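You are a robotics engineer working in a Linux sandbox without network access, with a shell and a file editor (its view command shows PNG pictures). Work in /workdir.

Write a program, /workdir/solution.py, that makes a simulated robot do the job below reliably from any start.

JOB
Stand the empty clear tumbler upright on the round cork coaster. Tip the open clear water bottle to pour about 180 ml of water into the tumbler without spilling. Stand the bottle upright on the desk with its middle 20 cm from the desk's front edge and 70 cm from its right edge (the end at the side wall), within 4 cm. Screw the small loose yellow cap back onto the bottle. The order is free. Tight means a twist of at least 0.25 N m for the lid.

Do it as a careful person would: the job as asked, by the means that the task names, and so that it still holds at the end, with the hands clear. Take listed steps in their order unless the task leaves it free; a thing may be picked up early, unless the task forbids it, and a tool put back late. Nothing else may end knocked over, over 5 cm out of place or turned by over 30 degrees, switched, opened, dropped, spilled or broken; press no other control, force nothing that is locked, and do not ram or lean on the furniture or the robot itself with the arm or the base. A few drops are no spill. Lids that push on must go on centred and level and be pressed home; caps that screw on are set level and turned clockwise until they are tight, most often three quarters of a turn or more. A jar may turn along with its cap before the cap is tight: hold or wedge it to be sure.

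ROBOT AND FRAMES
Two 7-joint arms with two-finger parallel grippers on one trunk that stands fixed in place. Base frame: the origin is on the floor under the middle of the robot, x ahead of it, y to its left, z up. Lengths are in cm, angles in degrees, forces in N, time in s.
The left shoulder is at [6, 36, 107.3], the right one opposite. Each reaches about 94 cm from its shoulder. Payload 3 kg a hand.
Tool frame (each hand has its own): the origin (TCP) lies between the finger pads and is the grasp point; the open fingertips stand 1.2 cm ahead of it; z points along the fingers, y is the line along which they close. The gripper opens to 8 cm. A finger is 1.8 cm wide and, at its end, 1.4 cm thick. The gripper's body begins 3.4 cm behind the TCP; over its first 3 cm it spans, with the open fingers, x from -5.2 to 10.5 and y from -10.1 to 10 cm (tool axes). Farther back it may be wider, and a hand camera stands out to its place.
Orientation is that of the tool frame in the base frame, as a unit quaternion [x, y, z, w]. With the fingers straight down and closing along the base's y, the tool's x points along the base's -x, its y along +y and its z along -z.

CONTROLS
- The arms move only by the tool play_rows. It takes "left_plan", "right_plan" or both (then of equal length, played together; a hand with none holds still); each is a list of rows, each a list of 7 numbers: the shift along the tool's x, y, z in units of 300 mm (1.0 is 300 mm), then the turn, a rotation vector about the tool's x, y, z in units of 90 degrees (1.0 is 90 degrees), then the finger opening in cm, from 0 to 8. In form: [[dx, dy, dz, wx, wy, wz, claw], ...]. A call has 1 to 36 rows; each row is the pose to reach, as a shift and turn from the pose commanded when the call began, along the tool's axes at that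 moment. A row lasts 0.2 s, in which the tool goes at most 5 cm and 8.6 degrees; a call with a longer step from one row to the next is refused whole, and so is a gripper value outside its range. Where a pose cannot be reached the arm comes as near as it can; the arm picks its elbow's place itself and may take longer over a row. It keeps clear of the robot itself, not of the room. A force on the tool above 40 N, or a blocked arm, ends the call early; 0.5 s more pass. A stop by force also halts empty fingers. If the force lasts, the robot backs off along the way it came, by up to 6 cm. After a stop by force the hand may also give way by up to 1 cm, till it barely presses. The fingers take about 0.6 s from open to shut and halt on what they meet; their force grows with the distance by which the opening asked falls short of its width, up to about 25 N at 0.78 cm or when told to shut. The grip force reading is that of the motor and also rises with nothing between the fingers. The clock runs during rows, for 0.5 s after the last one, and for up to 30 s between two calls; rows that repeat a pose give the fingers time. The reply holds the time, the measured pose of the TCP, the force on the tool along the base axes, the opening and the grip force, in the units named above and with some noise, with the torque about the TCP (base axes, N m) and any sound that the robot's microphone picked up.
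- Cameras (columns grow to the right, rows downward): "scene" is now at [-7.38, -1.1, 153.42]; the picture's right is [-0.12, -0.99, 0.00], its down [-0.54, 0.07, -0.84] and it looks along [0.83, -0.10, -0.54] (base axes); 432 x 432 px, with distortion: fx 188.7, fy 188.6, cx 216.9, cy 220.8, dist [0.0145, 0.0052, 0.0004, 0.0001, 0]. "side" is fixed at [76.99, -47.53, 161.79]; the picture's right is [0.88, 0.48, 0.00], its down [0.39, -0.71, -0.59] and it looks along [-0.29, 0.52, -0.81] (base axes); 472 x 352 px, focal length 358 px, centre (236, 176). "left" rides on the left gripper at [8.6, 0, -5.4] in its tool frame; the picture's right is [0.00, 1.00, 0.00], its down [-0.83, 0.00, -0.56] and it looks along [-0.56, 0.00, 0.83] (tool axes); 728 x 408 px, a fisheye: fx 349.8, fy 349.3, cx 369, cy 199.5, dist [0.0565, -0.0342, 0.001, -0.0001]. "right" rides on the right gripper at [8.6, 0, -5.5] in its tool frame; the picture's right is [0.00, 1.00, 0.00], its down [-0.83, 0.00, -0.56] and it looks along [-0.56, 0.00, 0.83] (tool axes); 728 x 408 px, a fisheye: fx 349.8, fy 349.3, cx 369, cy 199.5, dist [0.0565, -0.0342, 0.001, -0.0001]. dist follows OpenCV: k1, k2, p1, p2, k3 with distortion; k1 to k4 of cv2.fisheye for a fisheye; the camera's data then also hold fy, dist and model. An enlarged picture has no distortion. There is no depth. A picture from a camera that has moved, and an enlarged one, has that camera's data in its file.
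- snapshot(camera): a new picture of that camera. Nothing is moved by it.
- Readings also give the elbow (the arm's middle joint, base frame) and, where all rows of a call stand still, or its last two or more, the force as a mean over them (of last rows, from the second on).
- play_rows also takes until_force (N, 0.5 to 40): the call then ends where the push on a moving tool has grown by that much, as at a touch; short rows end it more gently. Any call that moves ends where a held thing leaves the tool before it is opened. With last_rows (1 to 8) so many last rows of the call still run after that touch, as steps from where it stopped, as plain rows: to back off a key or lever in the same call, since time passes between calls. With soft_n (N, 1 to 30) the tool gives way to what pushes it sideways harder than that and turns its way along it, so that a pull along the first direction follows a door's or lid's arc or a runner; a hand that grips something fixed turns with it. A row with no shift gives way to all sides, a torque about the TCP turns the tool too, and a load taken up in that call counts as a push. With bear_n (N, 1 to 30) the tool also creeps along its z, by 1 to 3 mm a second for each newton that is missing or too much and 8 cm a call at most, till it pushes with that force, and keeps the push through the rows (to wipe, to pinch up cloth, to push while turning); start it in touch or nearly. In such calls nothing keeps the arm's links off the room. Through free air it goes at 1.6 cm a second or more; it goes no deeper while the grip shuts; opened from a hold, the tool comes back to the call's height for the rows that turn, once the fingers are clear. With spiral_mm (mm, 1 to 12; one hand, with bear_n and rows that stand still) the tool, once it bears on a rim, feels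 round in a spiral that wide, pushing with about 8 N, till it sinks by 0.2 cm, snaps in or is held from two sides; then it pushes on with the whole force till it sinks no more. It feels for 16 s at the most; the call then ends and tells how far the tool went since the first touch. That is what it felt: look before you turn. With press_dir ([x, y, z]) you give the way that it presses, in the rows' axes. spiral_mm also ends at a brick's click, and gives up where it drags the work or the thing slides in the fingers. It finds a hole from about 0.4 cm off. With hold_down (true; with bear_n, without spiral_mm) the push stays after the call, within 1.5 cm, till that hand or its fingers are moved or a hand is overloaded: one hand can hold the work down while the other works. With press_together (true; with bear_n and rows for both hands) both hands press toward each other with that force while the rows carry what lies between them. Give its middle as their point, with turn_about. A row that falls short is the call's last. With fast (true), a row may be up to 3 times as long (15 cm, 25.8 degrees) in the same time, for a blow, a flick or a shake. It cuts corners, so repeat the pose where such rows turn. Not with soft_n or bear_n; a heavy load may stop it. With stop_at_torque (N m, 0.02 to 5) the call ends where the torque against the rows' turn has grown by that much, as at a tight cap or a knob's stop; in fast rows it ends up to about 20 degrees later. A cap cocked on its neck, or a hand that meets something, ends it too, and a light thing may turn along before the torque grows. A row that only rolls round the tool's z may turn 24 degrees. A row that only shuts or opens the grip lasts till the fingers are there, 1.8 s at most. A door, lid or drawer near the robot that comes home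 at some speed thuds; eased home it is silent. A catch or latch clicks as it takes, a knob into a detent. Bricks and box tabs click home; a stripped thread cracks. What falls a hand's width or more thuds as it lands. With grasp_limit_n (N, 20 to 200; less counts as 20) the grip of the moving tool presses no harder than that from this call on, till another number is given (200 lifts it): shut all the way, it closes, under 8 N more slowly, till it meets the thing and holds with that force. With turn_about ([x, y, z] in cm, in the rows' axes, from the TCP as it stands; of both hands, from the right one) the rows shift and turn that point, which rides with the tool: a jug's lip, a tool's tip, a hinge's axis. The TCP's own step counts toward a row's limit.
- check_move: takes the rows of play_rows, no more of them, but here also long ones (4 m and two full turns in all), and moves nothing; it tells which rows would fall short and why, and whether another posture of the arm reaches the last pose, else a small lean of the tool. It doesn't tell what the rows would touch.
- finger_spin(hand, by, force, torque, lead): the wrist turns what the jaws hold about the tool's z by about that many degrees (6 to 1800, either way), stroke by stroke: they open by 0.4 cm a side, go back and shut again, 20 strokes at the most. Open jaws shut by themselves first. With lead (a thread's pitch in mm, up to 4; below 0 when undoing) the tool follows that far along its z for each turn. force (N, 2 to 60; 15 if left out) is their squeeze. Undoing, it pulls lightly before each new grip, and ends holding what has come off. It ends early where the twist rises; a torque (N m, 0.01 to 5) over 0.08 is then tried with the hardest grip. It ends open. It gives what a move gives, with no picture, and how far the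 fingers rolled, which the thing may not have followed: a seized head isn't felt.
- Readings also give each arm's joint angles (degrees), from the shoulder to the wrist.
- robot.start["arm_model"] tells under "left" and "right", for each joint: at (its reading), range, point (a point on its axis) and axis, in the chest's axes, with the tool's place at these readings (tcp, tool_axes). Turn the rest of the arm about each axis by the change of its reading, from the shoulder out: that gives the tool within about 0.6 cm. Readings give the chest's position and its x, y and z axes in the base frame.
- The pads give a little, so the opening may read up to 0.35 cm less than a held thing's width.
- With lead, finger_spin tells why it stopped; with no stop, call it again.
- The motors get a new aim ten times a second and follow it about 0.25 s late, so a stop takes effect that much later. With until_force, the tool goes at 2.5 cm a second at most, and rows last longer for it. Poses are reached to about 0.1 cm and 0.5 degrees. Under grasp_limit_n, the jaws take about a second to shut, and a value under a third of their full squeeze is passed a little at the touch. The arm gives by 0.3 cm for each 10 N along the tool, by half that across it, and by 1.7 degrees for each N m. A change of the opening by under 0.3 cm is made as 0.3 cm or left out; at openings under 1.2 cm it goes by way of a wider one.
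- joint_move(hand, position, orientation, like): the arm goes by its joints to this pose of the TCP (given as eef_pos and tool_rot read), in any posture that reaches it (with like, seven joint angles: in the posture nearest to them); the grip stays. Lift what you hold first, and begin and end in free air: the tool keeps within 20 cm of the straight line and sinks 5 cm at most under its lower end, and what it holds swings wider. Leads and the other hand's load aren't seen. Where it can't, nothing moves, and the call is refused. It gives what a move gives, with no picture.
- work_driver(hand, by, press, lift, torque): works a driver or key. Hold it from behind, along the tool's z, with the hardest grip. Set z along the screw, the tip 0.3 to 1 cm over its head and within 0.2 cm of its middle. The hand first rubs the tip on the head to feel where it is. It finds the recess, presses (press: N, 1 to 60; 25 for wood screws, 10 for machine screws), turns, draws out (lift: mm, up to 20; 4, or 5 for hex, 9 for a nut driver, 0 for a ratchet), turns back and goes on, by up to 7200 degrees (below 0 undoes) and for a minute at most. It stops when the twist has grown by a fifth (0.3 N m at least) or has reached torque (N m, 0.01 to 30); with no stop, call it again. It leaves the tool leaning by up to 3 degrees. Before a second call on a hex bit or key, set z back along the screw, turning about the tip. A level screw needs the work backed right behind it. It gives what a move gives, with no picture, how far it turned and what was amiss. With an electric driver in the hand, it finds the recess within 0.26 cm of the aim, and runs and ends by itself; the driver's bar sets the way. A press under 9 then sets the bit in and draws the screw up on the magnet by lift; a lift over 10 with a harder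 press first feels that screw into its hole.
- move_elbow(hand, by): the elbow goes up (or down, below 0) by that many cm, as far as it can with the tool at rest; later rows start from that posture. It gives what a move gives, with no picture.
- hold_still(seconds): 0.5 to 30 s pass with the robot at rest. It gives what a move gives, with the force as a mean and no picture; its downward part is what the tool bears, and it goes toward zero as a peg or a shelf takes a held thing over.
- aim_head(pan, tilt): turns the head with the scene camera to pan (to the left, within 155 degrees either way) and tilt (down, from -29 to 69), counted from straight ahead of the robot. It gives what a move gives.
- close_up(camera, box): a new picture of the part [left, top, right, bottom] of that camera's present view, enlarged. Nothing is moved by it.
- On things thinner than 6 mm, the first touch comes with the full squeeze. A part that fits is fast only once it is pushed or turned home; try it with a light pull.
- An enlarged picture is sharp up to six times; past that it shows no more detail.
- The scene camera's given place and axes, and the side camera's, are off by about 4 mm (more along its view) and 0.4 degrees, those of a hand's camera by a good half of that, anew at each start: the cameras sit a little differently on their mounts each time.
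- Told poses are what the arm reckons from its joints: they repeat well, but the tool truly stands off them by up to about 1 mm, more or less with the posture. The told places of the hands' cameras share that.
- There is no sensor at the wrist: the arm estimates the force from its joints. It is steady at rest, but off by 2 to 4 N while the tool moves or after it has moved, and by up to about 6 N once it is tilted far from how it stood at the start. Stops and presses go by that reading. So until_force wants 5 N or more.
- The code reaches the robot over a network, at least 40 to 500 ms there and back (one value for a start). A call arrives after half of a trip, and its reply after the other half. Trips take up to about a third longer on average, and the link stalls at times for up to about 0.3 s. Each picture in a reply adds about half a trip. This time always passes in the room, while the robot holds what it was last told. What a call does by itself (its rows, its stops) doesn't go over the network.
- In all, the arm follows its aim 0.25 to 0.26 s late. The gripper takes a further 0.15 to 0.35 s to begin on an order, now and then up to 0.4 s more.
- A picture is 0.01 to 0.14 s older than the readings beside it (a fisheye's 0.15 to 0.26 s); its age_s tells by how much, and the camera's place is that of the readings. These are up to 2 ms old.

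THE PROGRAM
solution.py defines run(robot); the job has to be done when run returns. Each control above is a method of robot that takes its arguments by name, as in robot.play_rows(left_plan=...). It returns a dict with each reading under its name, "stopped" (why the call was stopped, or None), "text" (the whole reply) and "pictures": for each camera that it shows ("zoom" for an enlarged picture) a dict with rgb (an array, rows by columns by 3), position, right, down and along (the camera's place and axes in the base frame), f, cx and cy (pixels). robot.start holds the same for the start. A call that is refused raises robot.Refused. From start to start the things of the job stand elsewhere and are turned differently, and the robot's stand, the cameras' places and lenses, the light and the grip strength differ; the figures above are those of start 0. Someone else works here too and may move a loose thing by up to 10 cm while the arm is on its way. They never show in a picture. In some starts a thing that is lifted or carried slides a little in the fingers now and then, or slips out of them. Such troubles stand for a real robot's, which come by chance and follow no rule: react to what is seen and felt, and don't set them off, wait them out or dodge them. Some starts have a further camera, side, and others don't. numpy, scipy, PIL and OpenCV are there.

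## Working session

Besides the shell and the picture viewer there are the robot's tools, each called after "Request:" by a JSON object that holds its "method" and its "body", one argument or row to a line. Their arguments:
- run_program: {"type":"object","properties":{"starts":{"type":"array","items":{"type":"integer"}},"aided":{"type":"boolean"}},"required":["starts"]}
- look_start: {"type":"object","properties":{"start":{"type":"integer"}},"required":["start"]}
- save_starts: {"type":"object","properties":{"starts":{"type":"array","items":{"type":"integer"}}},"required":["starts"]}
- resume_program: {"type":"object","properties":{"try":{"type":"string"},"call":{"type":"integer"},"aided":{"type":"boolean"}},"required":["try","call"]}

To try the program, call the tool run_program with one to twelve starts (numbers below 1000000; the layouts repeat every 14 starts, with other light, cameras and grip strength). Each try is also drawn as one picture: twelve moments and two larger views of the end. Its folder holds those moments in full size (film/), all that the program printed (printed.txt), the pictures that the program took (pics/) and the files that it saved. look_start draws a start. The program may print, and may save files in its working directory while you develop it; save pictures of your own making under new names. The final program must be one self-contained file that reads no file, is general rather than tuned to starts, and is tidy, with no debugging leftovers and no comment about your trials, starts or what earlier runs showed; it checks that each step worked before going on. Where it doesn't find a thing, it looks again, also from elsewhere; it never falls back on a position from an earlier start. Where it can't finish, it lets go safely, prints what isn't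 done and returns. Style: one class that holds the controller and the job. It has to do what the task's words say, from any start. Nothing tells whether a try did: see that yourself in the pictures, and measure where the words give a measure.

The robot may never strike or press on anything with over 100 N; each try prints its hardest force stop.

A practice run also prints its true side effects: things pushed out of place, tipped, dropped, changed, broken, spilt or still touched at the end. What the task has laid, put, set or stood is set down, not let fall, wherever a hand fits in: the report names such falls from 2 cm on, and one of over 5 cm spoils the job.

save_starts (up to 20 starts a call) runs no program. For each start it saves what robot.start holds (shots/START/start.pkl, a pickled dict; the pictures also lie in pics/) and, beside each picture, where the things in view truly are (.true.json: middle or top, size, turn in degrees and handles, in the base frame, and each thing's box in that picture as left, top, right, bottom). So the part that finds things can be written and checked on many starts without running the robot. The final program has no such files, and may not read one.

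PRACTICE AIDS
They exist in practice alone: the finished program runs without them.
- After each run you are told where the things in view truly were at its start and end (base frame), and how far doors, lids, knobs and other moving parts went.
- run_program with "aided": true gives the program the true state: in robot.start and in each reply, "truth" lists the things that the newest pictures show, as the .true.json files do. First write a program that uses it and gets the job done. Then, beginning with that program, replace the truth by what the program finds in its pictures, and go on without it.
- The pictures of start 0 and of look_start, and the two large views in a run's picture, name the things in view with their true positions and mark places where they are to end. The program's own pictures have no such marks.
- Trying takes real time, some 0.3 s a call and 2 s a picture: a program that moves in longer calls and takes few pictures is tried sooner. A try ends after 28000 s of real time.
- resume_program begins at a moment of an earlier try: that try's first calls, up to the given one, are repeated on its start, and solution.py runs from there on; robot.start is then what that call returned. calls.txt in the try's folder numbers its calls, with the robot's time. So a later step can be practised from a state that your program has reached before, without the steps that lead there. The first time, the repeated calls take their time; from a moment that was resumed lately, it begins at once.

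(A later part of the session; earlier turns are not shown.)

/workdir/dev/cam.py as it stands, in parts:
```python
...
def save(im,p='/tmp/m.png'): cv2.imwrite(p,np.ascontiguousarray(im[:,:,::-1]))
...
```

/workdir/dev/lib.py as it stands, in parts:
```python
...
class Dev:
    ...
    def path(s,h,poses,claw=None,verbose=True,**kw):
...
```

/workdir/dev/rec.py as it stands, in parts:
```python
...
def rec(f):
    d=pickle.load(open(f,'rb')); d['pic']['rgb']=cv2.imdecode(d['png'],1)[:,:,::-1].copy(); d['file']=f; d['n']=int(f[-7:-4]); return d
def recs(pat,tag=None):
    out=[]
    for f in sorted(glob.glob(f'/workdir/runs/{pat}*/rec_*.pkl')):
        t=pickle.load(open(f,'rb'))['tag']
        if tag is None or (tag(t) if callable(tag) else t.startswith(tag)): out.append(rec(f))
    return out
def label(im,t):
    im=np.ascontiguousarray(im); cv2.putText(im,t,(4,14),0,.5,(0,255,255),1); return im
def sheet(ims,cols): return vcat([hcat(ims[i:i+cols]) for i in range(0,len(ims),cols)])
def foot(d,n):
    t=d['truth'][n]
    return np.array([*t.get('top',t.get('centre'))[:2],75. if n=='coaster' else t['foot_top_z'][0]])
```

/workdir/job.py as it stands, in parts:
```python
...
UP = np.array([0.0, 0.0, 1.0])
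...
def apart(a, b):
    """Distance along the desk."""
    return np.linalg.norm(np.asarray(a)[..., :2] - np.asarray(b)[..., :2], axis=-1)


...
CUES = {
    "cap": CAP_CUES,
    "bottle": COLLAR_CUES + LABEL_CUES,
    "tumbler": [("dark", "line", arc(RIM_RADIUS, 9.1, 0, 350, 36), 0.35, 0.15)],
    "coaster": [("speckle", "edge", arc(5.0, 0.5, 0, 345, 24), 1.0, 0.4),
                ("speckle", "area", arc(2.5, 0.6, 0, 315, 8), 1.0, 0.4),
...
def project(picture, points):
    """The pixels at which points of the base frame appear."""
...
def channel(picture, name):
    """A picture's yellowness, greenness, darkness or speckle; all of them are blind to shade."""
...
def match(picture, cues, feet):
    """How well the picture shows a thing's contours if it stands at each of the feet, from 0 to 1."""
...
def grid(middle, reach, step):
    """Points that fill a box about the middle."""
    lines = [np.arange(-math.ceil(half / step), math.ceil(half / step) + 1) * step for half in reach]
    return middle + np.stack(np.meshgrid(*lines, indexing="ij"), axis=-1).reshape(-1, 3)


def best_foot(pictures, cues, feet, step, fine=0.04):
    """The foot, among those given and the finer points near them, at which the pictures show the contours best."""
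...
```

```bash
cd /workdir; for f in dev/aided.py dev/rec.py dev/evalv.py dev/cam.py dev/fake.py dev/batch.py build.py; do echo "=== $f"; cat $f; done; wc -l /tmp/b.txt; head -50 /tmp/b.txt
```

```text
=== dev/aided.py
import sys,pickle,os,time; sys.path[:0]=['/workdir','/workdir/dev']
import numpy as np, job, kin, cam
from job import *
np.set_printoptions(precision=2,suppress=True,linewidth=200)
T0=time.time()
NAMES={'tumbler':'tumbler','coaster':'coaster','bottle':'water bottle','cap':'lid'}
class Recorder:
    """passes calls on; keeps every picture with the truth"""
    def __init__(s,robot): s._r=robot; s.start=robot.start; s.Refused=robot.Refused; s.n=0; s.tag=''; s.truth=kin.things(robot.start); s.job=None
    def __getattr__(s,name):
        f=getattr(s._r,name)
        def call(**k):
            r=f(**k); s.n+=1
            if r.get('stopped') and 'until_force' not in k: print(f"  [{s.n}] t={r['t']:.0f} {name} stopped: {r['stopped'][:150]}")
            if 'sound' in r['text'] or 'heard' in r['text']: print(f"  [{s.n}]",[l for l in r['text'].split('\n') if 'sound' in l or 'heard' in l])
            if name in('snapshot','close_up'):
                s.seen=kin.things(r); s.truth.update(s.seen); j=s.job
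                pic=r['pictures']['zoom' if name=='close_up' else k['camera']]
                ok,enc=cv2.imencode('.png',pic['rgb'][:,:,::-1])
                pickle.dump(dict(pic={**pic,'rgb':None},png=enc,tag=s.tag,camera=k['camera'],truth={n:s.truth.get(v) for n,v in {**NAMES,'desk':'desk'}.items()},seen=[n for n,v in NAMES.items() if v in s.seen],
                    state={a:b for a,b in r.items() if a not in('pictures','truth','text')},pose=j.pose,load=j.load,place=j.place,claw=j.claw),open(f'rec_{s.n:03d}.pkl','wb'))
            return r
        return call
def foot_of(t,name):
    if name=='coaster': return np.array([*t.get('top',t.get('centre'))[:2],DESK_TOP])
    return np.array([*t['centre'][:2],t['foot_top_z'][0]])
class Logged(PouringJob):
    def __init__(s,robot):
        super().__init__(Recorder(robot)); s.robot.job=s
    def note(s,*a): print(f"[{s.robot.n}] t={s.state['t']:.0f} w={time.time()-T0:.0f}",*a)
    def take(s,hand,name,*a,**k):
        super().take(hand,name,*a,**k); s.note('took',hand,name,s.pose[hand],s.state[hand+'_opening'])
    def set_down(s,hand,h):
        super().set_down(hand,h); s.note('down',hand,s.foot_of_load(hand),s.state[hand+'_opening'])
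class Aided(Logged):
    def snap(s,hand,tag):
        s.robot.tag=tag; r=s.robot.snapshot(camera=hand); return r['pictures'][hand]
    def zoom(s,hand,pic,P,half,tag):
        s.robot.tag=tag; return s.robot.close_up(camera=hand,box=[float(v) for v in kin.box(pic,P,half)])['pictures']['zoom']
    def update(s,names):
        for n in names:
            t=s.robot.truth.get(NAMES[n])
            if t and not any(l and l[0]==n and n not in s.place for l in s.load.values()) and not (n=='cap' and s.cap_is_tight):
                f=foot_of(t,n)
                if n in s.place and apart(f,s.place[n])>0.5: s.note('moved',n,s.place[n],'->',f,t.get('tilt'))
                s.place[n]=f
    def survey(s):
        for h in OTHER: s.snap(h,'survey')
        d=s.robot.truth['desk']['top']; s.front=d[0]-42.5; s.goal=np.array([s.front+20,d[1]-12,DESK_TOP]); s.update(NAMES)
        if 'cap' not in s.place and not s.cap_is_tight:
            import fake
            l=min(fake.LAY,key=lambda l:apart(l['bottle'],s.place['bottle'])); s.place['cap']=np.array([*l['cap'],75.])
    def look(s,hand,*names):
        s.snap(hand,'look '+' '.join(names)); s.update(NAMES); return all(NAMES[n] in s.robot.seen for n in names)
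    def search(s,name): raise Setback('not seen '+name)
    def cap_on_bottle(s):
        pic=s.snap('right','neck'); s.zoom('right',pic,s.place['bottle']+UP*21,110,'neckzoom')
        c,b=s.robot.truth['lid'],s.robot.truth['water bottle']
        o=np.array([*c['centre'][:2],c['centre'][2]-.66])-foot_of(b,'bottle'); s.note('cap on bottle',o,c['tilt'],b['tilt']); return o
    def pour(s,side):
        pic=s.snap('right','pourview'); T=s.place['tumbler']+UP*7
        s.zoom('right',pic,T,130,'pour 0')
        s.tilt_to(side,55,15); s.snap('right','lip'); s.zoom('right',pic,T,130,'pour 55')
        for a in (72,77,80,82,84,86,87,88,88.01):
            s.tilt_to(side,a,3 if a<80 else 1); s.zoom('right',pic,T,130,f'pour {a}')
        s.tilt_to(side,70,20); s.zoom('right',pic,T,130,'pour back'); s.tilt_to(side,0,20); s.zoom('right',pic,T,130,'pour end'); s.poured=180
        s.note('poured',side,s.robot.truth['water bottle']['foot_top_z'],s.foot_of_load('left'))
=== dev/rec.py
import sys,glob,pickle; sys.path[:0]=['/workdir','/workdir/dev']
import numpy as np, cv2
from cam import *
np.set_printoptions(precision=2,suppress=True,linewidth=200)
def rec(f):
    d=pickle.load(open(f,'rb')); d['pic']['rgb']=cv2.imdecode(d['png'],1)[:,:,::-1].copy(); d['file']=f; d['n']=int(f[-7:-4]); return d
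def recs(pat,tag=None):
    out=[]
    for f in sorted(glob.glob(f'/workdir/runs/{pat}*/rec_*.pkl')):
        t=pickle.load(open(f,'rb'))['tag']
        if tag is None or (tag(t) if callable(tag) else t.startswith(tag)): out.append(rec(f))
    return out
def label(im,t):
    im=np.ascontiguousarray(im); cv2.putText(im,t,(4,14),0,.5,(0,255,255),1); return im
def sheet(ims,cols): return vcat([hcat(ims[i:i+cols]) for i in range(0,len(ims),cols)])
def foot(d,n):
    t=d['truth'][n]
    return np.array([*t.get('top',t.get('centre'))[:2],75. if n=='coaster' else t['foot_top_z'][0]])
=== dev/evalv.py
import sys; sys.path.insert(0,'/workdir/dev')
from rec import *
import job,time
from job import *
def cases(pat,name):
    for d in recs(pat,lambda t:t.startswith(('survey','look'))):
        t=d['truth'][name]
        if not t or name not in d['place'] and d['n']>5 or (t.get('tilt') or 0)>3: continue
        f=foot(d,name) if name in d['seen'] or name not in d['place'] else d['place'][name]
        if name=='cap' and (f[2]>77 or (name not in d['seen'] and 'cap' not in d['tag'] and d['n']>5)): continue
        if f[2]>77: continue
        yield d,f
def ev(pat,name,only=None):
    for d,f in cases(pat,name):
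        if only and not only(d): continue
        p=d['pic']; front=d['truth']['desk']['top'][0]-42.5; t=time.time()
        G=grid(np.array([front+22,-10,f[2]]),(21,44,0),.4); s=match(p,CUES[name],G)
        near=apart(G,f)<2.5
        b,sc=best_foot([p],CUES[name],G[near],.4); fb,fs=best_foot([p],CUES[name],G[apart(G,f)>4][np.argsort(-s[apart(G,f)>4])[:30]],.4)
        u=project(p,f+UP*{'tumbler':9,'bottle':9}.get(name,0))
        print(f"{d['file'][14:-4]:22s}{d['camera'][0]} {d['tag'][:20]:20s} d{np.linalg.norm(p['position']-f):3.0f} px{u.round()} err{(b-f)[:2]} s{sc:.2f} false{fs:.2f}@{fb[:2].round()}",'<<<' if fs>sc-.08 else '')
if __name__=='__main__': ev(sys.argv[1],sys.argv[2])
=== dev/cam.py
import numpy as np, cv2, json, pickle
def load(path):
    d=json.load(open(path+'.json')); d['rgb']=cv2.imread(path+'.png')[:,:,::-1].copy(); return d
def project(c,P):
    P=np.asarray(P,float)-np.asarray(c['position'])
    x=P@np.asarray(c['right']); y=P@np.asarray(c['down']); z=P@np.asarray(c['along'])
    f=c['f']; fy=c.get('fy',f); m=c.get('model')
    if m=='fisheye':
        r=np.hypot(x,y)+1e-12; th=np.arctan2(r,z); k=c['dist']; t2=th*th
        s=th*(1+t2*(k[0]+t2*(k[1]+t2*(k[2]+t2*k[3]))))/r
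        u,v=x*s,y*s
    else:
        u,v=x/z,y/z
        if m=='radial':
            k1,k2,p1,p2,k3=c['dist']; r2=u*u+v*v; g=1+r2*(k1+r2*(k2+r2*k3))
            u,v=u*g+2*p1*u*v+p2*(r2+2*u*u), v*g+p1*(r2+2*v*v)+2*p2*u*v
    return np.stack([c['cx']+f*u,c['cy']+fy*v],-1)
def plane(c,o,ex,ey,xs,ys):
    X,Y=np.meshgrid(xs,ys)
    P=np.asarray(o,float)+X[...,None]*np.asarray(ex,float)+Y[...,None]*np.asarray(ey,float)
    uv=project(c,P).astype(np.float32)
    return cv2.remap(c['rgb'],uv[...,0],uv[...,1],cv2.INTER_LINEAR)
def elevation(c,xy,z0,z1,w,res,grid=True):
    d=np.array(xy)-np.asarray(c['position'])[:2]; d/=np.linalg.norm(d)
    xs=np.arange(-w,w,res); zs=np.arange(z1,z0,-res)
    im=plane(c,[*xy,0],[d[1],-d[0],0],[0,0,1],xs,zs).copy()
    if grid:
        for z in range(int(np.ceil(z0)),int(z1)+1):
            r=int(round((z1-z)/res)); cv2.line(im,(0,r),(12,r),(0,255,255),1); cv2.putText(im,str(z),(14,r+4),0,.4,(0,255,255),1); cv2.line(im,(im.shape[1]-12,r),(im.shape[1],r),(0,255,255),1)
        for x in range(-int(w),int(w)+1):
            r=int(round((x+w)/res)); cv2.line(im,(r,0),(r,12),(0,255,255),1)
    return im
def save(im,p='/tmp/m.png'): cv2.imwrite(p,np.ascontiguousarray(im[:,:,::-1]))
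def hcat(ims):
    h=max(i.shape[0] for i in ims); return np.hstack([np.pad(i,((0,h-i.shape[0]),(0,0),(0,0))) for i in ims])
def vcat(ims):
    w=max(i.shape[1] for i in ims); return np.vstack([np.pad(i,((0,0),(0,w-i.shape[1]),(0,0))) for i in ims])
=== dev/fake.py
"""kinematic stand-in for the robot, to test the planner offline"""
import sys,pickle,copy,time,json,glob; sys.path[:0]=['/workdir','/workdir/dev']
import numpy as np, job, kin
from job import *
np.set_printoptions(precision=1,suppress=True,linewidth=200)
START=pickle.load(open('/workdir/shots/0/start.pkl','rb'))
LAY=[]
for s in range(14):
    th={}
    for f in glob.glob(f'/workdir/shots/{s}/pics/*.true.json'):
        for t in json.load(open(f))['things']: th[t['name']]=t.get('centre',t.get('top'))[:2]
    th.setdefault('lid',{2:[74,.7],3:[69,1],4:[69,5.4],5:[69,5.9],6:[69,3],10:[64,8],13:[64,8]}.get(s))
    LAY.append(dict(tumbler=th['tumbler'],coaster=th['coaster'],bottle=th['water bottle'],cap=th['lid'],desk=th['desk']))
class Fake:
    Refused=ValueError
    def __init__(s): s.start=copy.deepcopy({k:v for k,v in START.items() if k!='pictures'}); s.st=dict(s.start); s.t=0; s.calls=0
    def put(s,h,q):
        p,R,_,_=s.job.kinematics(h,q[None]); s.st[h+'_joint angles']=q.tolist(); s.st[h+'_eef_pos']=p[0].tolist(); s.st[h+'_tool_rot']=Rotation.from_matrix(R[0]).as_quat().tolist()
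    def play_rows(s,left_plan=None,right_plan=None,**kw):
        h='left' if left_plan else 'right'; rows=np.array(left_plan or right_plan); assert len(rows)<=36
        p=np.array(s.st[h+'_eef_pos']); R=Rotation.from_quat(s.st[h+'_tool_rot']); q=np.array(s.st[h+'_joint angles'])
        P=p+R.apply(rows[:,:3]*30); RR=R*Rotation.from_rotvec(rows[:,3:6]*90,degrees=True)
        assert np.linalg.norm(np.diff(np.vstack([p,P]),axis=0),axis=1).max()<5.0
        assert np.degrees((Rotation.concatenate([R,RR])[:-1].inv()*RR).magnitude()).max()<8.6
        import warnings; warnings.simplefilter('ignore')
        for a,e in zip(P,RR.as_euler('ZYZ',degrees=True)):
            q=s.job.follow(h,q[None],np.array([[*a,e[0],180-e[1],e[2]]]),3)[0][0]
        s.put(h,q); s.st['stopped']=None; s.t+=len(rows)*.2+.6; s.calls+=1
        s.st[h+'_opening']=rows[-1,6] or s.job.width(h)
        return dict(s.st)
    def joint_move(s,hand,position,orientation,like):
        q=kin.ik(hand,position,Rotation.from_quat(orientation).as_matrix(),.5); s.put(hand,q[np.argmin(np.linalg.norm(q-like,axis=1))]); s.st['stopped']=None; return dict(s.st)
class J(PouringJob):
    def look(s,hand,*names): return True
    def width(s,h): return np.mean(GRIPPED[h,s.taking[h]])
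    def take(s,hand,name,*a,**k):
        s.taking[hand]=name; super().take(hand,name,*a,**k); s.log.append(f"{hand[0]}:{name}{s.pose[hand][3:5]}")
    def set_down(s,hand,h):
        super().set_down(hand,h); s.log.append(f"put{s.foot_of_load(hand)[:2]}y{s.pose[hand][3]:.0f}")
    def plan_pour(s):
        r=super().plan_pour(); s.log.append(f"pour{r[0]} view{r[1][3]:.0f},{apart(r[1],s.place['tumbler']):.0f}"); return r
    def pour(s,side):
        s.tilt_to(side,60,20); s.tilt_to(side,93,20); s.tilt_to(side,0,30); s.poured=180
    def seat_cap(s): s.log.append(f"capyaw{s.pose['right'][3]:.0f}"); s.move('right',shifted(s.pose['right'],-UP*2.6))
    def screw_cap(s): s.move('right',s.pose['right']-[0,0,0,100,0,0])
def trial(lay,verbose=True):
    f=Fake(); j=f.job=J(f); j.taking={}; j.log=[]
    j.front=lay['desk'][0]-42.5; j.goal=np.array([j.front+20,lay['desk'][1]-12,75])
    j.place={k:np.array([*v,75.]) for k,v in lay.items() if k!='desk'}
    t=time.time(); res='ok'
    try:
        j.rest('left'); j.rest('right')
        for st in (j.place_tumbler,j.pour_water,j.fit_cap,j.place_bottle): st()
        j.rest('right')
    except Setback as e: res=f'FAIL {st.__name__}: {e}'
    return f"{res} cpu{time.time()-t:.0f} sim{f.t:.0f} n{f.calls} | "+' '.join(j.log)
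if __name__=='__main__':
    for i in map(int,sys.argv[1:]): print(i,trial(LAY[i]),flush=True)
=== dev/batch.py
import sys,os; os.environ['OMP_NUM_THREADS']='1'; sys.path[:0]=['/workdir/dev']
from fake import *
from multiprocessing import Pool
RAD=dict(tumbler=4,coaster=5,bottle=3.2,cap=1.6)
def varied(k):
    r=np.random.default_rng(k); lay=LAY[k%14]
    if k<14: return lay
    while True:
        n=r.choice(list(RAD)); a=r.uniform(0,6.283); p=np.array(lay[n])+r.uniform(5,10)*np.array([np.cos(a),np.sin(a)])
        if p[0]>lay['desk'][0]-42.5+RAD[n]+.5 and all(np.linalg.norm(p-lay[o])>RAD[n]+RAD[o]+1.5 for o in RAD if o!=n): return {**lay,n:p.round(1).tolist()}
def one(k): return k,trial(varied(k))
if __name__=='__main__':
    for a in sys.argv[3:]: exec(a,job.__dict__)
    with Pool(2) as p: res=p.map(one,range(int(sys.argv[1]),int(sys.argv[2])),1)
    bad=[(k,r) for k,r in res if not r.startswith('ok')]
    for k,r in bad: print(k,r[:260],{n:v for n,v in varied(k).items() if v!=LAY[k%14][n]})
    print('failed',len(bad),'of',len(res))
    open('/tmp/batch.txt','w').write('\n'.join(f'{k} {r}' for k,r in res))
=== build.py
import glob
open('/workdir/job.py','w').write(''.join(open(f).read() for f in sorted(glob.glob('/workdir/src/*.py'))))
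151 /tmp/b.txt
014_start0/rec_003    l survey               d 76 px[ 77. 181.] err[-0.1  -0.05] s0.51 false0.19@[72.  7.] 
014_start0/rec_004    r survey               d 50 px[365.  83.] err[-0.65  0.05] s0.52 false0.18@[72. -4.] 
014_start0/rec_007    r look cap             d 27 px[ 357. -255.] err[-2.8 -1.8] s0.00 false0.26@[92. 12.] <<<
014_start0/rec_009    r look cap             d 24 px[ 352. -255.] err[-2.8 -1.8] s0.00 false0.05@[100.  13.] <<<
014_start0/rec_019    l survey               d 76 px[ 77. 180.] err[-0.2 -0.3] s0.49 false0.19@[72.  7.] 
014_start0/rec_020    r survey               d 50 px[365.  82.] err[-0.65  0.1 ] s0.55 false0.14@[72. -4.] 
014_start0/rec_023    r look cap             d 27 px[ 354. -255.] err[-2.8 -1.8] s0.00 false0.27@[92. 12.] <<<
014_start0/rec_027    r look cap             d 23 px[ 632. -172.] err[-2.8 -1.8] s0.00 false0.36@[100.   7.] <<<
014_start0/rec_029    r look cap             d 18 px[ 683. -130.] err[-2.8 -1.8] s0.00 false0.06@[ 78. -15.] <<<
014_start0/rec_039    l survey               d 76 px[ 77. 180.] err[-0.2  -0.25] s0.50 false0.21@[72.  7.] 
014_start0/rec_040    r survey               d 50 px[366.  83.] err[-0.65  0.1 ] s0.52 false0.16@[72. -4.] 
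014_start0/rec_043    r look cap             d 23 px[ 629. -174.] err[-2.8 -1.8] s0.00 false0.37@[100.   7.] <<<
014_start0/rec_047    r look cap             d 23 px[758. -37.] err[-2.8 -1.8] s0.00 false0.18@[ 94. -14.] <<<
014_start0/rec_049    r look cap             d 18 px[801.  56.] err[-2.8 -1.8] s0.00 false0.05@[ 76. -24.] <<<
014_start0/rec_061    l look                 d 76 px[ 77. 180.] err[-0.2 -0.3] s0.37 false0.21@[72.  7.] 
014_start0/rec_064    r look tumbler         d 27 px[296. 156.] err[-0.2  -0.15] s0.66 false0.17@[ 93. -14.] 
014_start0/rec_066    r look tumbler         d 19 px[257. 272.] err[-0.25 -0.1 ] s0.49 false0.24@[ 84. -19.] 
014_start0/rec_080    r look tumbler coaster d 28 px[309. 155.] err[-0.2 -0.2] s0.63 false0.26@[101.  17.] 
014_start0/rec_082    r look                 d 61 px[504. 225.] err[-0.5  -0.05] s0.54 false0.15@[72. -4.] 
014_start0/rec_087    l look bottle          d 44 px[466. 179.] err[ 0.55 -0.65] s0.37 false0.12@[95.  1.] 
014_start0/rec_089    l look bottle          d 32 px[502.  89.] err[ 0.8  -1.55] s0.17 false0.39@[92. 28.] <<<
014_start0/rec_094    r look tumbler         d 27 px[369. 215.] err[-0.35 -0.25] s0.22 false0.20@[85.  1.] <<<
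014_start0/rec_136    r look cap             d 44 px[758. 327.] err[-3.  -1.4] s0.00 false0.11@[79. -9.] <<<
014_start0/rec_138    r look cap             d 42 px[785. 381.] err[-3.  -1.4] s0.00 false0.02@[ 63. -41.] <<<
014_start0/rec_171    r look bottle          d 41 px[262. 105.] err[-0.45  0.15] s0.72 false0.09@[72.  3.] 
014_start0/rec_173    r look bottle          d 34 px[235. 163.] err[-0.35  0.15] s0.71 false0.10@[94. -1.] 
014_start0/rec_185    r look bottle          d 39 px[494.  39.] err[-0.35  0.1 ] s0.51 false0.05@[73. -6.] 
014_start0/rec_187    l survey               d 63 px[470. 284.] err[ 0.35 -0.45] s0.41 false0.17@[74.  8.] 
014_start0/rec_188    r survey               d 61 px[506. 223.] err[-0.45  0.  ] s0.56 false0.13@[72. -4.] 
015_start1/rec_003    l survey               d 79 px[130. 247.] err[0.  0.1] s0.35 false0.12@[62. 17.] 
015_start1/rec_004    r survey               d 55 px[351. 199.] err[-0.1 -0.7] s0.61 false0.14@[61.  6.] 
015_start1/rec_007    r look cap             d 33 px[  2. 301.] err[ 1.25 -1.85] s0.24 false0.15@[76. 16.] 
015_start1/rec_009    r look cap             d 30 px[-40. 378.] err[-2.9 -1.6] s0.00 false0.06@[62. -5.] <<<
015_start1/rec_021    l look                 d 79 px[129. 248.] err[-0.15 -0.1 ] s0.31 false0.10@[62. 17.] 
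015_start1/rec_024    r look tumbler         d 27 px[301. 157.] err[-0.2 -0.4] s0.37 false0.15@[96. 16.] 
015_start1/rec_026    r look tumbler         d 20 px[263. 272.] err[-0.25 -0.45] s0.21 false0.19@[83.  0.] <<<
015_start1/rec_040    r look tumbler coaster d 28 px[310. 157.] err[-0.3 -0.5] s0.50 false0.19@[93. -4.] 
015_start1/rec_042    r look                 d 64 px[611. 177.] err[-0.25 -0.55] s0.54 false0.15@[61.  5.] 
015_start1/rec_047    l look bottle          d 36 px[588. 304.] err[ 0.25 -0.15] s0.05 false0.16@[81.  7.] <<<
015_start1/rec_049    l look bottle          d 24 px[723. 227.] err[-0.2 -0.5] s0.19 false0.24@[80.  6.] <<<
015_start1/rec_054    r look tumbler         d 27 px[369. 215.] err[ 0.05 -0.45] s0.29 false0.33@[91. 15.] <<<
015_start1/rec_095    r look cap             d 54 px[823. 231.] err[-2.8 -1.7] s0.00 false0.16@[ 79. -12.] <<<
015_start1/rec_097    r look cap             d 52 px[820. 265.] err[-2.8 -1.7] s0.00 false0.03@[ 67. -35.] <<<
015_start1/rec_131    r look bottle          d 44 px[581.  98.] err[-0.4  -0.35] s0.65 false0.06@[ 88. -12.] 
015_start1/rec_133    r look bottle          d 37 px[631. 133.] err[-0.4  -0.25] s0.61 false0.06@[100.  15.] 
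015_start1/rec_143    r look bottle          d 48 px[661. -20.] err[-0.3  -0.35] s0.21 false0.06@[65.  7.] 
015_start1/rec_147    l survey               d 55 px[498. 388.] err[ 0.35 -0.1 ] s0.30 false0.04@[67. 21.] 
015_start1/rec_148    r survey               d 64 px[610. 175.] err[-0.2  -0.55] s0.52 false0.17@[61.  5.] 
015_start1/rec_151    r look bottle          d 62 px[731. 141.] err[-0.2  -0.55] s0.19 false0.22@[63.  1.] <<<
015_start1/rec_153    r look bottle          d 57 px[773. 174.] err[-2.8 -1.7] s0.00 false0.18@[63. -2.] <<<
```

View /workdir/start0/pics/000_scene.png

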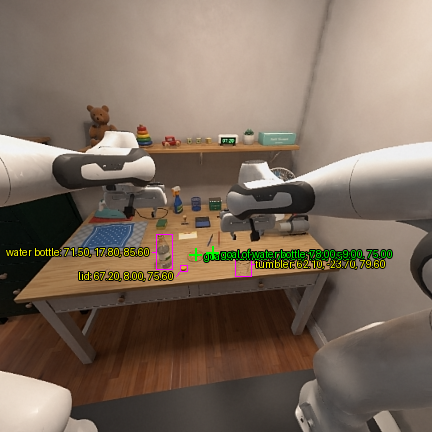

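```bash
cd /workdir; cat > dev/evalv.py <<'EOF'
import sys; sys.path.insert(0,'/workdir/dev')
from rec import *
import job,time
from job import *
from multiprocessing import Pool
def cases(pat,name):
    for d in recs(pat,lambda t:t.startswith(('survey','look'))):
        t=d['truth'][name]
        if not t or name not in d['place'] and d['n']>5 or (t.get('tilt') or 0)>3: continue
        if not (d['tag']=='survey' or name in d['tag'] or d['tag'].strip()=='look'): continue
        f=foot(d,name) if name in d['seen'] or name not in d['place'] else d['place'][name]
        if name=='cap' and (f[2]>77 or (name not in d['seen'] and 'cap' not in d['tag'] and d['n']>5)): continue
        if f[2]>77: continue
        yield d,f
def one(a):
    d,f,name=a
    p=d['pic']; front=d['truth']['desk']['top'][0]-42.5
    G=grid(np.array([front+22,-10,f[2]]),(21,44,0),.5); s=match(p,CUES[name],G)
    near=apart(G,f)<2.5
    b,sc=best_foot([p],CUES[name],G[near],.5); fb,fs=best_foot([p],CUES[name],G[apart(G,f)>4][np.argsort(-s[apart(G,f)>4])[:30]],.5)
    u=project(p,f+UP*{'tumbler':9,'bottle':9}.get(name,0))
    return f"{d['file'][14:-4]:20s}{d['camera'][0]} {d['tag'][:12]:12s} d{np.linalg.norm(p['position']-f):3.0f} px{u.round()} err{(b-f)[:2]} s{sc:.2f} false{fs:.2f}@{fb[:2].round()}"+(' <<<' if fs>sc-.1 else '')
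if __name__=='__main__':
    with Pool(2) as P: print('\n'.join(P.map(one,[(d,f,sys.argv[2]) for d,f in cases(sys.argv[1],sys.argv[2])])))
EOF
export OMP_NUM_THREADS=1; time python dev/evalv.py '01[45]' bottle
```

```text
014_start0/rec_003  l survey       d 56 px[305. 166.] err[-0.28  0.11] s0.34 false0.16@[100.   0.]
014_start0/rec_004  r survey       d 68 px[597. 217.] err[-0.41  0.07] s0.38 false0.19@[69. 14.]
014_start0/rec_019  l survey       d 56 px[305. 166.] err[-0.28 -0.05] s0.32 false0.15@[ 96. -15.]
014_start0/rec_020  r survey       d 68 px[596. 217.] err[-0.5  -0.05] s0.36 false0.19@[69. 14.]
014_start0/rec_039  l survey       d 56 px[305. 166.] err[-0.28 -0.02] s0.34 false0.18@[78. -2.]
014_start0/rec_040  r survey       d 68 px[597. 220.] err[-0.31  0.04] s0.37 false0.20@[70. 14.]
014_start0/rec_061  l look         d 56 px[305. 166.] err[-0.31  0.01] s0.33 false0.17@[ 96. -15.]
014_start0/rec_071  l look         d 56 px[305. 166.] err[-0.28 -0.02] s0.33 false0.16@[ 96. -15.]
014_start0/rec_082  r look         d 68 px[596. 219.] err[-0.41  0.01] s0.39 false0.20@[69. 14.]
014_start0/rec_087  l look bottle  d 34 px[369. 274.] err[ 0.38 -0.36] s0.51 false0.14@[101. -40.]
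014_start0/rec_089  l look bottle  d 21 px[367. 181.] err[ 1.03 -0.61] s0.25 false0.18@[98. 23.] <<<
014_start0/rec_171  r look bottle  d 39 px[368.  30.] err[0.88 2.09] s0.06 false0.16@[75.  2.] <<<
014_start0/rec_173  r look bottle  d 30 px[367.  73.] err[-0.44  0.15] s0.24 false0.16@[99.  0.] <<<
014_start0/rec_185  r look bottle  d 39 px[366.  30.] err[-0.09  2.47] s0.10 false0.15@[84. 32.] <<<
014_start0/rec_187  l survey       d 70 px[492. 249.] err[ 0.41 -0.47] s0.15 false0.17@[ 91. -42.] <<<
014_start0/rec_188  r survey       d 58 px[437. 216.] err[-0.53 -0.12] s0.17 false0.15@[95. 15.] <<<
015_start1/rec_003  l survey       d 62 px[274. 225.] err[-0.1  -0.06] s0.41 false0.18@[ 97. -18.]
015_start1/rec_004  r survey       d 67 px[536. 249.] err[-0.04 -0.59] s0.35 false0.24@[95. 34.]
015_start1/rec_021  l look         d 62 px[274. 225.] err[-0.16 -0.15] s0.40 false0.19@[ 98. -17.]
015_start1/rec_031  l look         d 62 px[274. 225.] err[-0.19 -0.15] s0.39 false0.16@[84. 34.]
015_start1/rec_042  r look         d 66 px[535. 250.] err[-0.1  -0.43] s0.37 false0.21@[95. 34.]
015_start1/rec_047  l look bottle  d 34 px[369. 273.] err[ 0.28 -0.24] s0.49 false0.18@[ 81. -21.]
015_start1/rec_049  l look bottle  d 21 px[369. 180.] err[ 0.28 -0.31] s0.33 false0.15@[ 99. -51.]
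015_start1/rec_131  r look bottle  d 40 px[371.  88.] err[-0.47 -0.28] s0.15 false0.19@[ 99. -30.] <<<
015_start1/rec_133  r look bottle  d 32 px[369. 122.] err[-0.41 -0.28] s0.17 false0.24@[92. 33.] <<<
015_start13/rec_003 l survey       d 54 px[301. 123.] err[-0.17  0.21] s0.39 false0.20@[ 96. -14.]
015_start13/rec_004 r survey       d 68 px[625. 189.] err[-0.14  0.37] s0.43 false0.22@[64. 16.]
015_start13/rec_021 l look         d 54 px[301. 123.] err[-0.17  0.21] s0.38 false0.21@[ 61. -51.]
015_start13/rec_031 l look         d 54 px[301. 123.] err[-0.17  0.21] s0.39 false0.18@[ 96. -15.]
015_start13/rec_042 r look         d 68 px[624. 190.] err[-0.14  0.34] s0.44 false0.21@[64. 16.]
015_start13/rec_047 l look bottle  d 34 px[368. 274.] err[ 0.23 -0.32] s0.59 false0.19@[ 81. -29.]
015_start13/rec_049 l look bottle  d 21 px[369. 181.] err[ 0.23 -0.38] s0.46 false0.17@[93. 25.]
015_start13/rec_127 r look bottle  d 40 px[369.  86.] err[-0.21  0.28] s0.15 false0.16@[ 82. -35.] <<<
015_start13/rec_129 r look bottle  d 32 px[369. 119.] err[-0.12  0.03] s0.16 false0.21@[85.  5.] <<<
015_start13/rec_142 r look bottle  d 40 px[398.  89.] err[-0.3   0.09] s0.16 false0.16@[83. -6.] <<<
015_start13/rec_144 l survey       d 68 px[511. 271.] err[ 0.2  -0.35] s0.21 false0.14@[ 87. -36.] <<<
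015_start13/rec_145 r survey       d 56 px[468. 191.] err[-1.92 -1.54] s0.23 false0.21@[61. -1.] <<<
015_start2/rec_003  l survey       d 61 px[273. 211.] err[ 0.26 -0.37] s0.43 false0.18@[100. -21.]
015_start2/rec_004  r survey       d 66 px[547. 237.] err[-0.15  0.35] s0.35 false0.21@[93. 33.]
015_start2/rec_021  l look         d 61 px[272. 210.] err[ 0.29 -0.53] s0.44 false0.19@[ 75. -52.]
015_start2/rec_031  l look         d 61 px[272. 210.] err[ 0.32 -0.53] s0.43 false0.18@[ 71. -15.]
015_start2/rec_041  r look         d 66 px[546. 236.] err[-0.09  0.35] s0.38 false0.21@[93. 33.]
015_start2/rec_046  l look bottle  d 34 px[370. 276.] err[-0.18  0.01] s0.53 false0.16@[ 90. -34.]
015_start2/rec_048  l look bottle  d 21 px[370. 183.] err[ 0.1  -0.12] s0.40 false0.20@[100.  -2.]
015_start2/rec_063  l survey       d 58 px[426. 325.] err[-0.22  0.22] s0.45 false0.15@[ 95. -39.]
015_start2/rec_064  r survey       d 67 px[554. 236.] err[0.03 0.31] s0.37 false0.17@[75.  9.]
015_start2/rec_065  r look         d 67 px[554. 236.] err[-0.01  0.34] s0.37 false0.17@[75.  9.]
015_start2/rec_068  l look bottle  d 34 px[367. 275.] err[-0.22  0.03] s0.53 false0.15@[ 90. -34.]
015_start2/rec_070  l look bottle  d 21 px[368. 181.] err[ 0.09 -0.31] s0.39 false0.21@[100.  -1.]
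015_start2/rec_148  r look bottle  d 39 px[367.  28.] err[-1.38  0.5 ] s0.10 false0.18@[ 87. -13.] <<<
015_start2/rec_150  r look bottle  d 30 px[367.  73.] err[-0.19  0.28] s0.29 false0.19@[97. 33.] <<<
015_start2/rec_162  r look bottle  d 39 px[367.  28.] err[1.25 1.31] s0.11 false0.17@[101.  35.] <<<
015_start2/rec_164  l survey       d 75 px[482. 225.] err[-0.31 -0.04] s0.21 false0.17@[ 95. -43.] <<<
015_start2/rec_165  r survey       d 59 px[395. 235.] err[-2.62 -0.97] s0.22 false0.17@[96. 15.] <<<
015_start9/rec_003  l survey       d 67 px[370. 276.] err[ 0.   -0.58] s0.42 false0.25@[90. 21.]
015_start9/rec_004  r survey       d 80 px[543. 308.] err[ 0.66 -2.74] s0.13 false0.14@[90. 15.] <<<
015_start9/rec_019  l survey       d 67 px[370. 276.] err[ 0.06 -0.68] s0.42 false0.23@[90. 21.]
015_start9/rec_020  r survey       d 80 px[544. 307.] err[-0.03 -1.05] s0.34 false0.14@[98.  9.]
015_start9/rec_042  l look         d 67 px[370. 276.] err[ 0.03 -0.68] s0.43 false0.20@[ 97. -21.]
015_start9/rec_056  l look         d 67 px[370. 276.] err[ 0.06 -0.71] s0.43 false0.24@[90. 21.]
015_start9/rec_067  r look         d 80 px[543. 308.] err[-0.16 -1.18] s0.32 false0.16@[90. 15.]
015_start9/rec_072  l look bottle  d 34 px[372. 274.] err[-0.03  0.29] s0.60 false0.15@[ 90. -29.]
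015_start9/rec_074  l look bottle  d 21 px[371. 181.] err[-0.03  0.29] s0.32 false0.15@[89. -3.]
015_start9/rec_089  l survey       d 56 px[327. 345.] err[-0.01  0.47] s0.45 false0.13@[ 92. -36.]
015_start9/rec_090  r survey       d 77 px[583. 276.] err[ 0.03 -0.88] s0.26 false0.18@[81. 18.] <<<
015_start9/rec_091  r look         d 77 px[583. 276.] err[ 0.03 -0.88] s0.26 false0.17@[81. 18.] <<<
015_start9/rec_094  l look bottle  d 34 px[368. 273.] err[0.06 0.28] s0.59 false0.15@[ 90. -28.]
015_start9/rec_096  l look bottle  d 21 px[366. 180.] err[ 0.49 -0.22] s0.32 false0.15@[ 88. -17.]
015_start9/rec_174  r look bottle  d 39 px[384.  26.] err[ 0.14 -1.32] s0.08 false0.15@[85. 34.] <<<
015_start9/rec_176  r look bottle  d 30 px[371.  73.] err[0.21 0.15] s0.20 false0.17@[96. 34.] <<<
015_start9/rec_188  r look bottle  d 39 px[371.  28.] err[-0.09 -1.63] s0.06 false0.24@[87. 31.] <<<
015_start9/rec_190  l survey       d 70 px[492. 249.] err[0.01 0.15] s0.21 false0.15@[77. -5.] <<<
015_start9/rec_191  r survey       d 58 px[439. 215.] err[ 0.1  -0.38] s0.17 false0.15@[96. 12.] <<<
real	0m8.976s
user	0m13.508s
sys	0m0.852s
```

```bash
cd /workdir; cat > /tmp/v.py <<'EOF'
import sys; sys.path.insert(0,'/workdir/dev')
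from rec import *
fs=['014_start0/rec_003','014_start0/rec_004','014_start0/rec_089','014_start0/rec_171','014_start0/rec_187','014_start0/rec_188']
ims=[label(rec(f'/workdir/runs/{f}.pkl')['pic']['rgb'],f) for f in fs]
save(sheet(ims,2))
EOF
python /tmp/v.py; python dev/evalv.py '01[45]' coaster | cut -c1-130
```

```text
014_start0/rec_003  l survey       d 64 px[238. 189.] err[-0.21  0.07] s0.67 false0.49@[ 64. -36.]
014_start0/rec_004  r survey       d 61 px[486. 191.] err[-0.67 -0.11] s0.64 false0.54@[ 64. -23.]
014_start0/rec_019  l survey       d 64 px[238. 188.] err[-0.3  -0.18] s0.60 false0.46@[ 64. -36.]
014_start0/rec_020  r survey       d 61 px[485. 191.] err[-0.71 -0.18] s0.61 false0.52@[ 64. -23.] <<<
014_start0/rec_039  l survey       d 64 px[238. 189.] err[-0.3  -0.08] s0.66 false0.48@[ 64. -36.]
014_start0/rec_040  r survey       d 61 px[486. 193.] err[-0.67 -0.11] s0.63 false0.50@[ 64. -23.]
014_start0/rec_061  l look         d 64 px[238. 189.] err[-0.27 -0.08] s0.67 false0.40@[ 62. -24.]
014_start0/rec_071  l look         d 64 px[238. 189.] err[-0.3  -0.08] s0.67 false0.47@[ 65. -39.]
014_start0/rec_073  r look coaster d 18 px[295. 172.] err[-0.52 -0.11] s0.56 false0.37@[73.  2.]
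014_start0/rec_080  r look tumbler d 28 px[318.  99.] err[-0.43 -0.43] s0.59 false0.38@[89. 26.]
014_start0/rec_082  r look         d 61 px[484. 193.] err[-0.49 -0.11] s0.54 false0.44@[82.  8.]
014_start0/rec_187  l survey       d 63 px[457. 318.] err[ 0.22 -0.11] s0.55 false0.42@[80. -8.]
014_start0/rec_188  r survey       d 61 px[486. 191.] err[-0.46 -0.14] s0.52 false0.47@[82.  8.] <<<
015_start1/rec_003  l survey       d 55 px[272. 101.] err[0.05 0.05] s0.67 false0.43@[ 98. -18.]
015_start1/rec_004  r survey       d 64 px[580. 145.] err[-0.04 -0.92] s0.61 false0.49@[ 84. -22.]
015_start1/rec_021  l look         d 55 px[272. 101.] err[-0.04 -0.01] s0.67 false0.41@[ 98. -18.]
015_start1/rec_031  l look         d 55 px[272. 101.] err[-0.04  0.05] s0.66 false0.45@[ 82. -51.]
015_start1/rec_033  r look coaster d 18 px[296. 173.] err[0.46 0.71] s0.45 false0.28@[90.  7.]
015_start1/rec_040  r look tumbler d 28 px[321. 100.] err[-0.48 -0.57] s0.59 false0.34@[ 99. -20.]
015_start1/rec_042  r look         d 64 px[580. 147.] err[-0.11 -0.86] s0.54 false0.38@[101.  31.]
015_start1/rec_147  l survey       d 55 px[481. 414.] err[ 1.42 -1.73] s0.19 false0.38@[ 93. -44.] <<<
015_start1/rec_148  r survey       d 64 px[578. 145.] err[-0.17 -0.89] s0.51 false0.42@[66. 23.] <<<
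015_start1/rec_161  l survey       d 55 px[481. 414.] err[ 1.42 -1.76] s0.17 false0.37@[ 94. -44.] <<<
015_start1/rec_162  r survey       d 64 px[579. 145.] err[-0.2  -0.89] s0.48 false0.41@[66. 23.] <<<
015_start1/rec_175  l survey       d 55 px[481. 414.] err[ 1.42 -1.76] s0.18 false0.36@[65.  8.] <<<
015_start1/rec_176  r survey       d 64 px[581. 145.] err[-0.11 -0.86] s0.49 false0.39@[66. 23.]
015_start1/rec_189  l survey       d 55 px[481. 414.] err[ 1.42 -1.76] s0.19 false0.37@[ 94. -45.] <<<
015_start1/rec_190  r survey       d 64 px[580. 147.] err[-0.08 -0.98] s0.49 false0.41@[66. 23.] <<<
015_start1/rec_203  l survey       d 55 px[481. 414.] err[ 1.33 -1.82] s0.18 false0.38@[ 94. -45.] <<<
015_start1/rec_204  r survey       d 64 px[579. 144.] err[-0.17 -0.92] s0.50 false0.40@[66. 23.]
015_start1/rec_217  l survey       d 55 px[481. 414.] err[ 1.42 -1.76] s0.17 false0.37@[ 94. -45.] <<<
015_start1/rec_218  r survey       d 64 px[578. 147.] err[-0.14 -0.86] s0.49 false0.40@[66. 23.] <<<
015_start1/rec_231  l survey       d 55 px[481. 414.] err[ 1.36 -1.79] s0.18 false0.37@[ 94. -45.] <<<
015_start1/rec_232  r survey       d 64 px[577. 143.] err[-0.11 -0.95] s0.49 false0.42@[66. 23.] <<<
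015_start1/rec_245  l survey       d 55 px[481. 414.] err[ 1.33 -1.82] s0.19 false0.39@[ 93. -45.] <<<
015_start1/rec_246  r survey       d 64 px[579. 145.] err[-0.26 -0.82] s0.46 false0.41@[66. 23.] <<<
015_start13/rec_003 l survey       d 61 px[198. 121.] err[-0.14  0.39] s0.67 false0.40@[ 71. -25.]
015_start13/rec_004 r survey       d 56 px[517. 115.] err[-0.39  0.05] s0.59 false0.53@[ 71. -13.] <<<
015_start13/rec_021 l look         d 61 px[198. 122.] err[-0.14  0.36] s0.66 false0.40@[70. 15.]
015_start13/rec_031 l look         d 61 px[198. 122.] err[-0.14  0.39] s0.66 false0.39@[ 57. -49.]
015_start13/rec_033 r look coaster d 18 px[297. 174.] err[-0.48 -0.79] s0.52 false0.30@[62. 11.]
015_start13/rec_040 r look tumbler d 29 px[323.  98.] err[-0.27 -0.77] s0.55 false0.31@[71. 26.]
015_start13/rec_042 r look         d 56 px[517. 116.] err[-0.27 -0.05] s0.63 false0.55@[64.  6.] <<<
015_start13/rec_144 l survey       d 62 px[528. 358.] err[1.2  0.89] s0.37 false0.44@[ 76. -21.] <<<
015_start13/rec_145 r survey       d 56 px[517. 116.] err[-0.27 -0.11] s0.55 false0.55@[64.  6.] <<<
015_start2/rec_003  l survey       d 70 px[231. 227.] err[ 0.22 -0.23] s0.59 false0.45@[101. -21.]
015_start2/rec_004  r survey       d 62 px[441. 219.] err[-0.31  0.02] s0.61 false0.45@[ 76. -15.]
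015_start2/rec_021  l look         d 70 px[231. 227.] err[ 0.19 -0.42] s0.59 false0.42@[102. -20.]
015_start2/rec_031  l look         d 70 px[230. 227.] err[ 0.06 -0.76] s0.58 false0.44@[101. -21.]
015_start2/rec_033  r look coaster d 17 px[444. 143.] err[-0.78  0.36] s0.48 false0.38@[ 97. -45.] <<<
015_start2/rec_039  r look tumbler d 27 px[421.  54.] err[-0.38  0.01] s0.41 false0.32@[100. -20.] <<<
015_start2/rec_041  r look         d 63 px[439. 218.] err[-0.32  0.11] s0.55 false0.41@[94. 33.]
015_start2/rec_063  l survey       d 69 px[443. 280.] err[-0.1   0.14] s0.56 false0.35@[ 98. -43.]
015_start2/rec_064  r survey       d 63 px[440. 219.] err[-0.26  0.11] s0.52 false0.38@[ 96. -51.]
015_start2/rec_065  r look         d 63 px[439. 219.] err[-0.29  0.11] s0.51 false0.37@[ 99. -48.]
015_start2/rec_164  l survey       d 69 px[440. 280.] err[-0.32  0.11] s0.53 false0.40@[ 98. -47.]
015_start2/rec_165  r survey       d 63 px[441. 219.] err[-0.41  0.14] s0.37 false0.42@[93.  0.] <<<
015_start9/rec_003  l survey       d 63 px[268. 194.] err[-0.3  -0.54] s0.64 false0.37@[ 69. -44.]
015_start9/rec_004  r survey       d 64 px[506. 206.] err[ 0.2  -0.67] s0.66 false0.51@[ 70. -30.]
015_start9/rec_019  l survey       d 63 px[268. 194.] err[-0.21 -0.61] s0.63 false0.37@[ 69. -44.]
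015_start9/rec_020  r survey       d 64 px[506. 206.] err[ 0.11 -0.64] s0.65 false0.50@[ 70. -30.]
015_start9/rec_042  l look         d 63 px[268. 194.] err[-0.24 -0.61] s0.64 false0.36@[ 69. -44.]
015_start9/rec_056  l look         d 63 px[268. 194.] err[-0.27 -0.58] s0.64 false0.32@[ 68. -41.]
015_start9/rec_058  r look coaster d 17 px[448. 138.] err[ 0.23 -0.64] s0.53 false0.43@[102.  31.]
015_start9/rec_065  r look tumbler d 27 px[421.  53.] err[ 0.17 -0.33] s0.44 false0.37@[97. 23.] <<<
015_start9/rec_067  r look         d 64 px[507. 206.] err[ 0.17 -0.74] s0.56 false0.43@[86. 13.]
015_start9/rec_089  l survey       d 61 px[433. 329.] err[0.2  0.58] s0.61 false0.37@[83. -1.]
015_start9/rec_090  r survey       d 64 px[507. 207.] err[ 0.23 -0.67] s0.55 false0.45@[86. 13.]
015_start9/rec_091  r look         d 64 px[507. 207.] err[ 0.23 -0.71] s0.55 false0.43@[86. 13.]
015_start9/rec_190  l survey       d 61 px[431. 329.] err[0.01 0.26] s0.52 false0.48@[83. -1.] <<<
015_start9/rec_191  r survey       d 64 px[506. 206.] err[ 0.39 -0.74] s0.47 false0.50@[86. 13.] <<<
```

View /tmp/m.png

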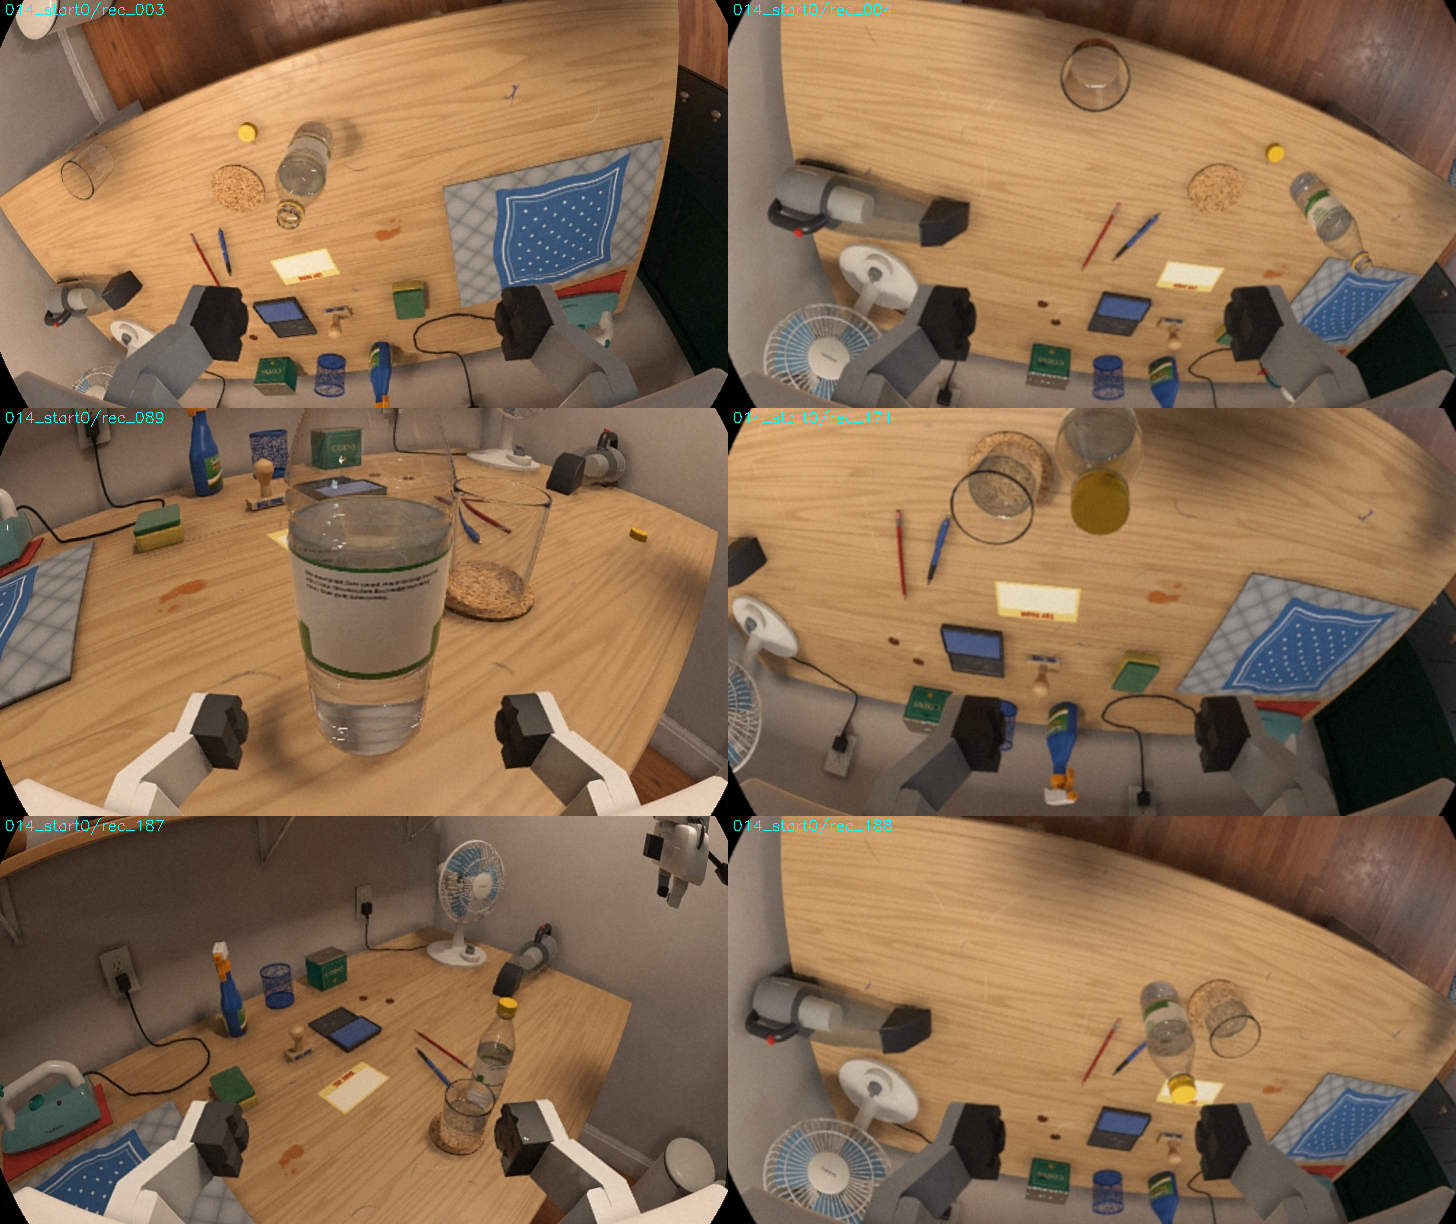

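```bash
cd /workdir; cat > /tmp/v.py <<'EOF'
import sys; sys.path.insert(0,'/workdir/dev')
from rec import *
import job
fs=['014_start0/rec_004','015_start13/rec_004','015_start9/rec_191','015_start1/rec_033']
ims=[]
for f in fs:
    p=rec(f'/workdir/runs/{f}.pkl')['pic']
    s=job.channel(p,'speckle')
    ims+= [label(p['rgb'].copy(),f),np.dstack([(s*170).clip(0,255).astype(np.uint8)]*3)]
save(sheet(ims,2))
EOF
python /tmp/v.py
```

```text
(no output)
```

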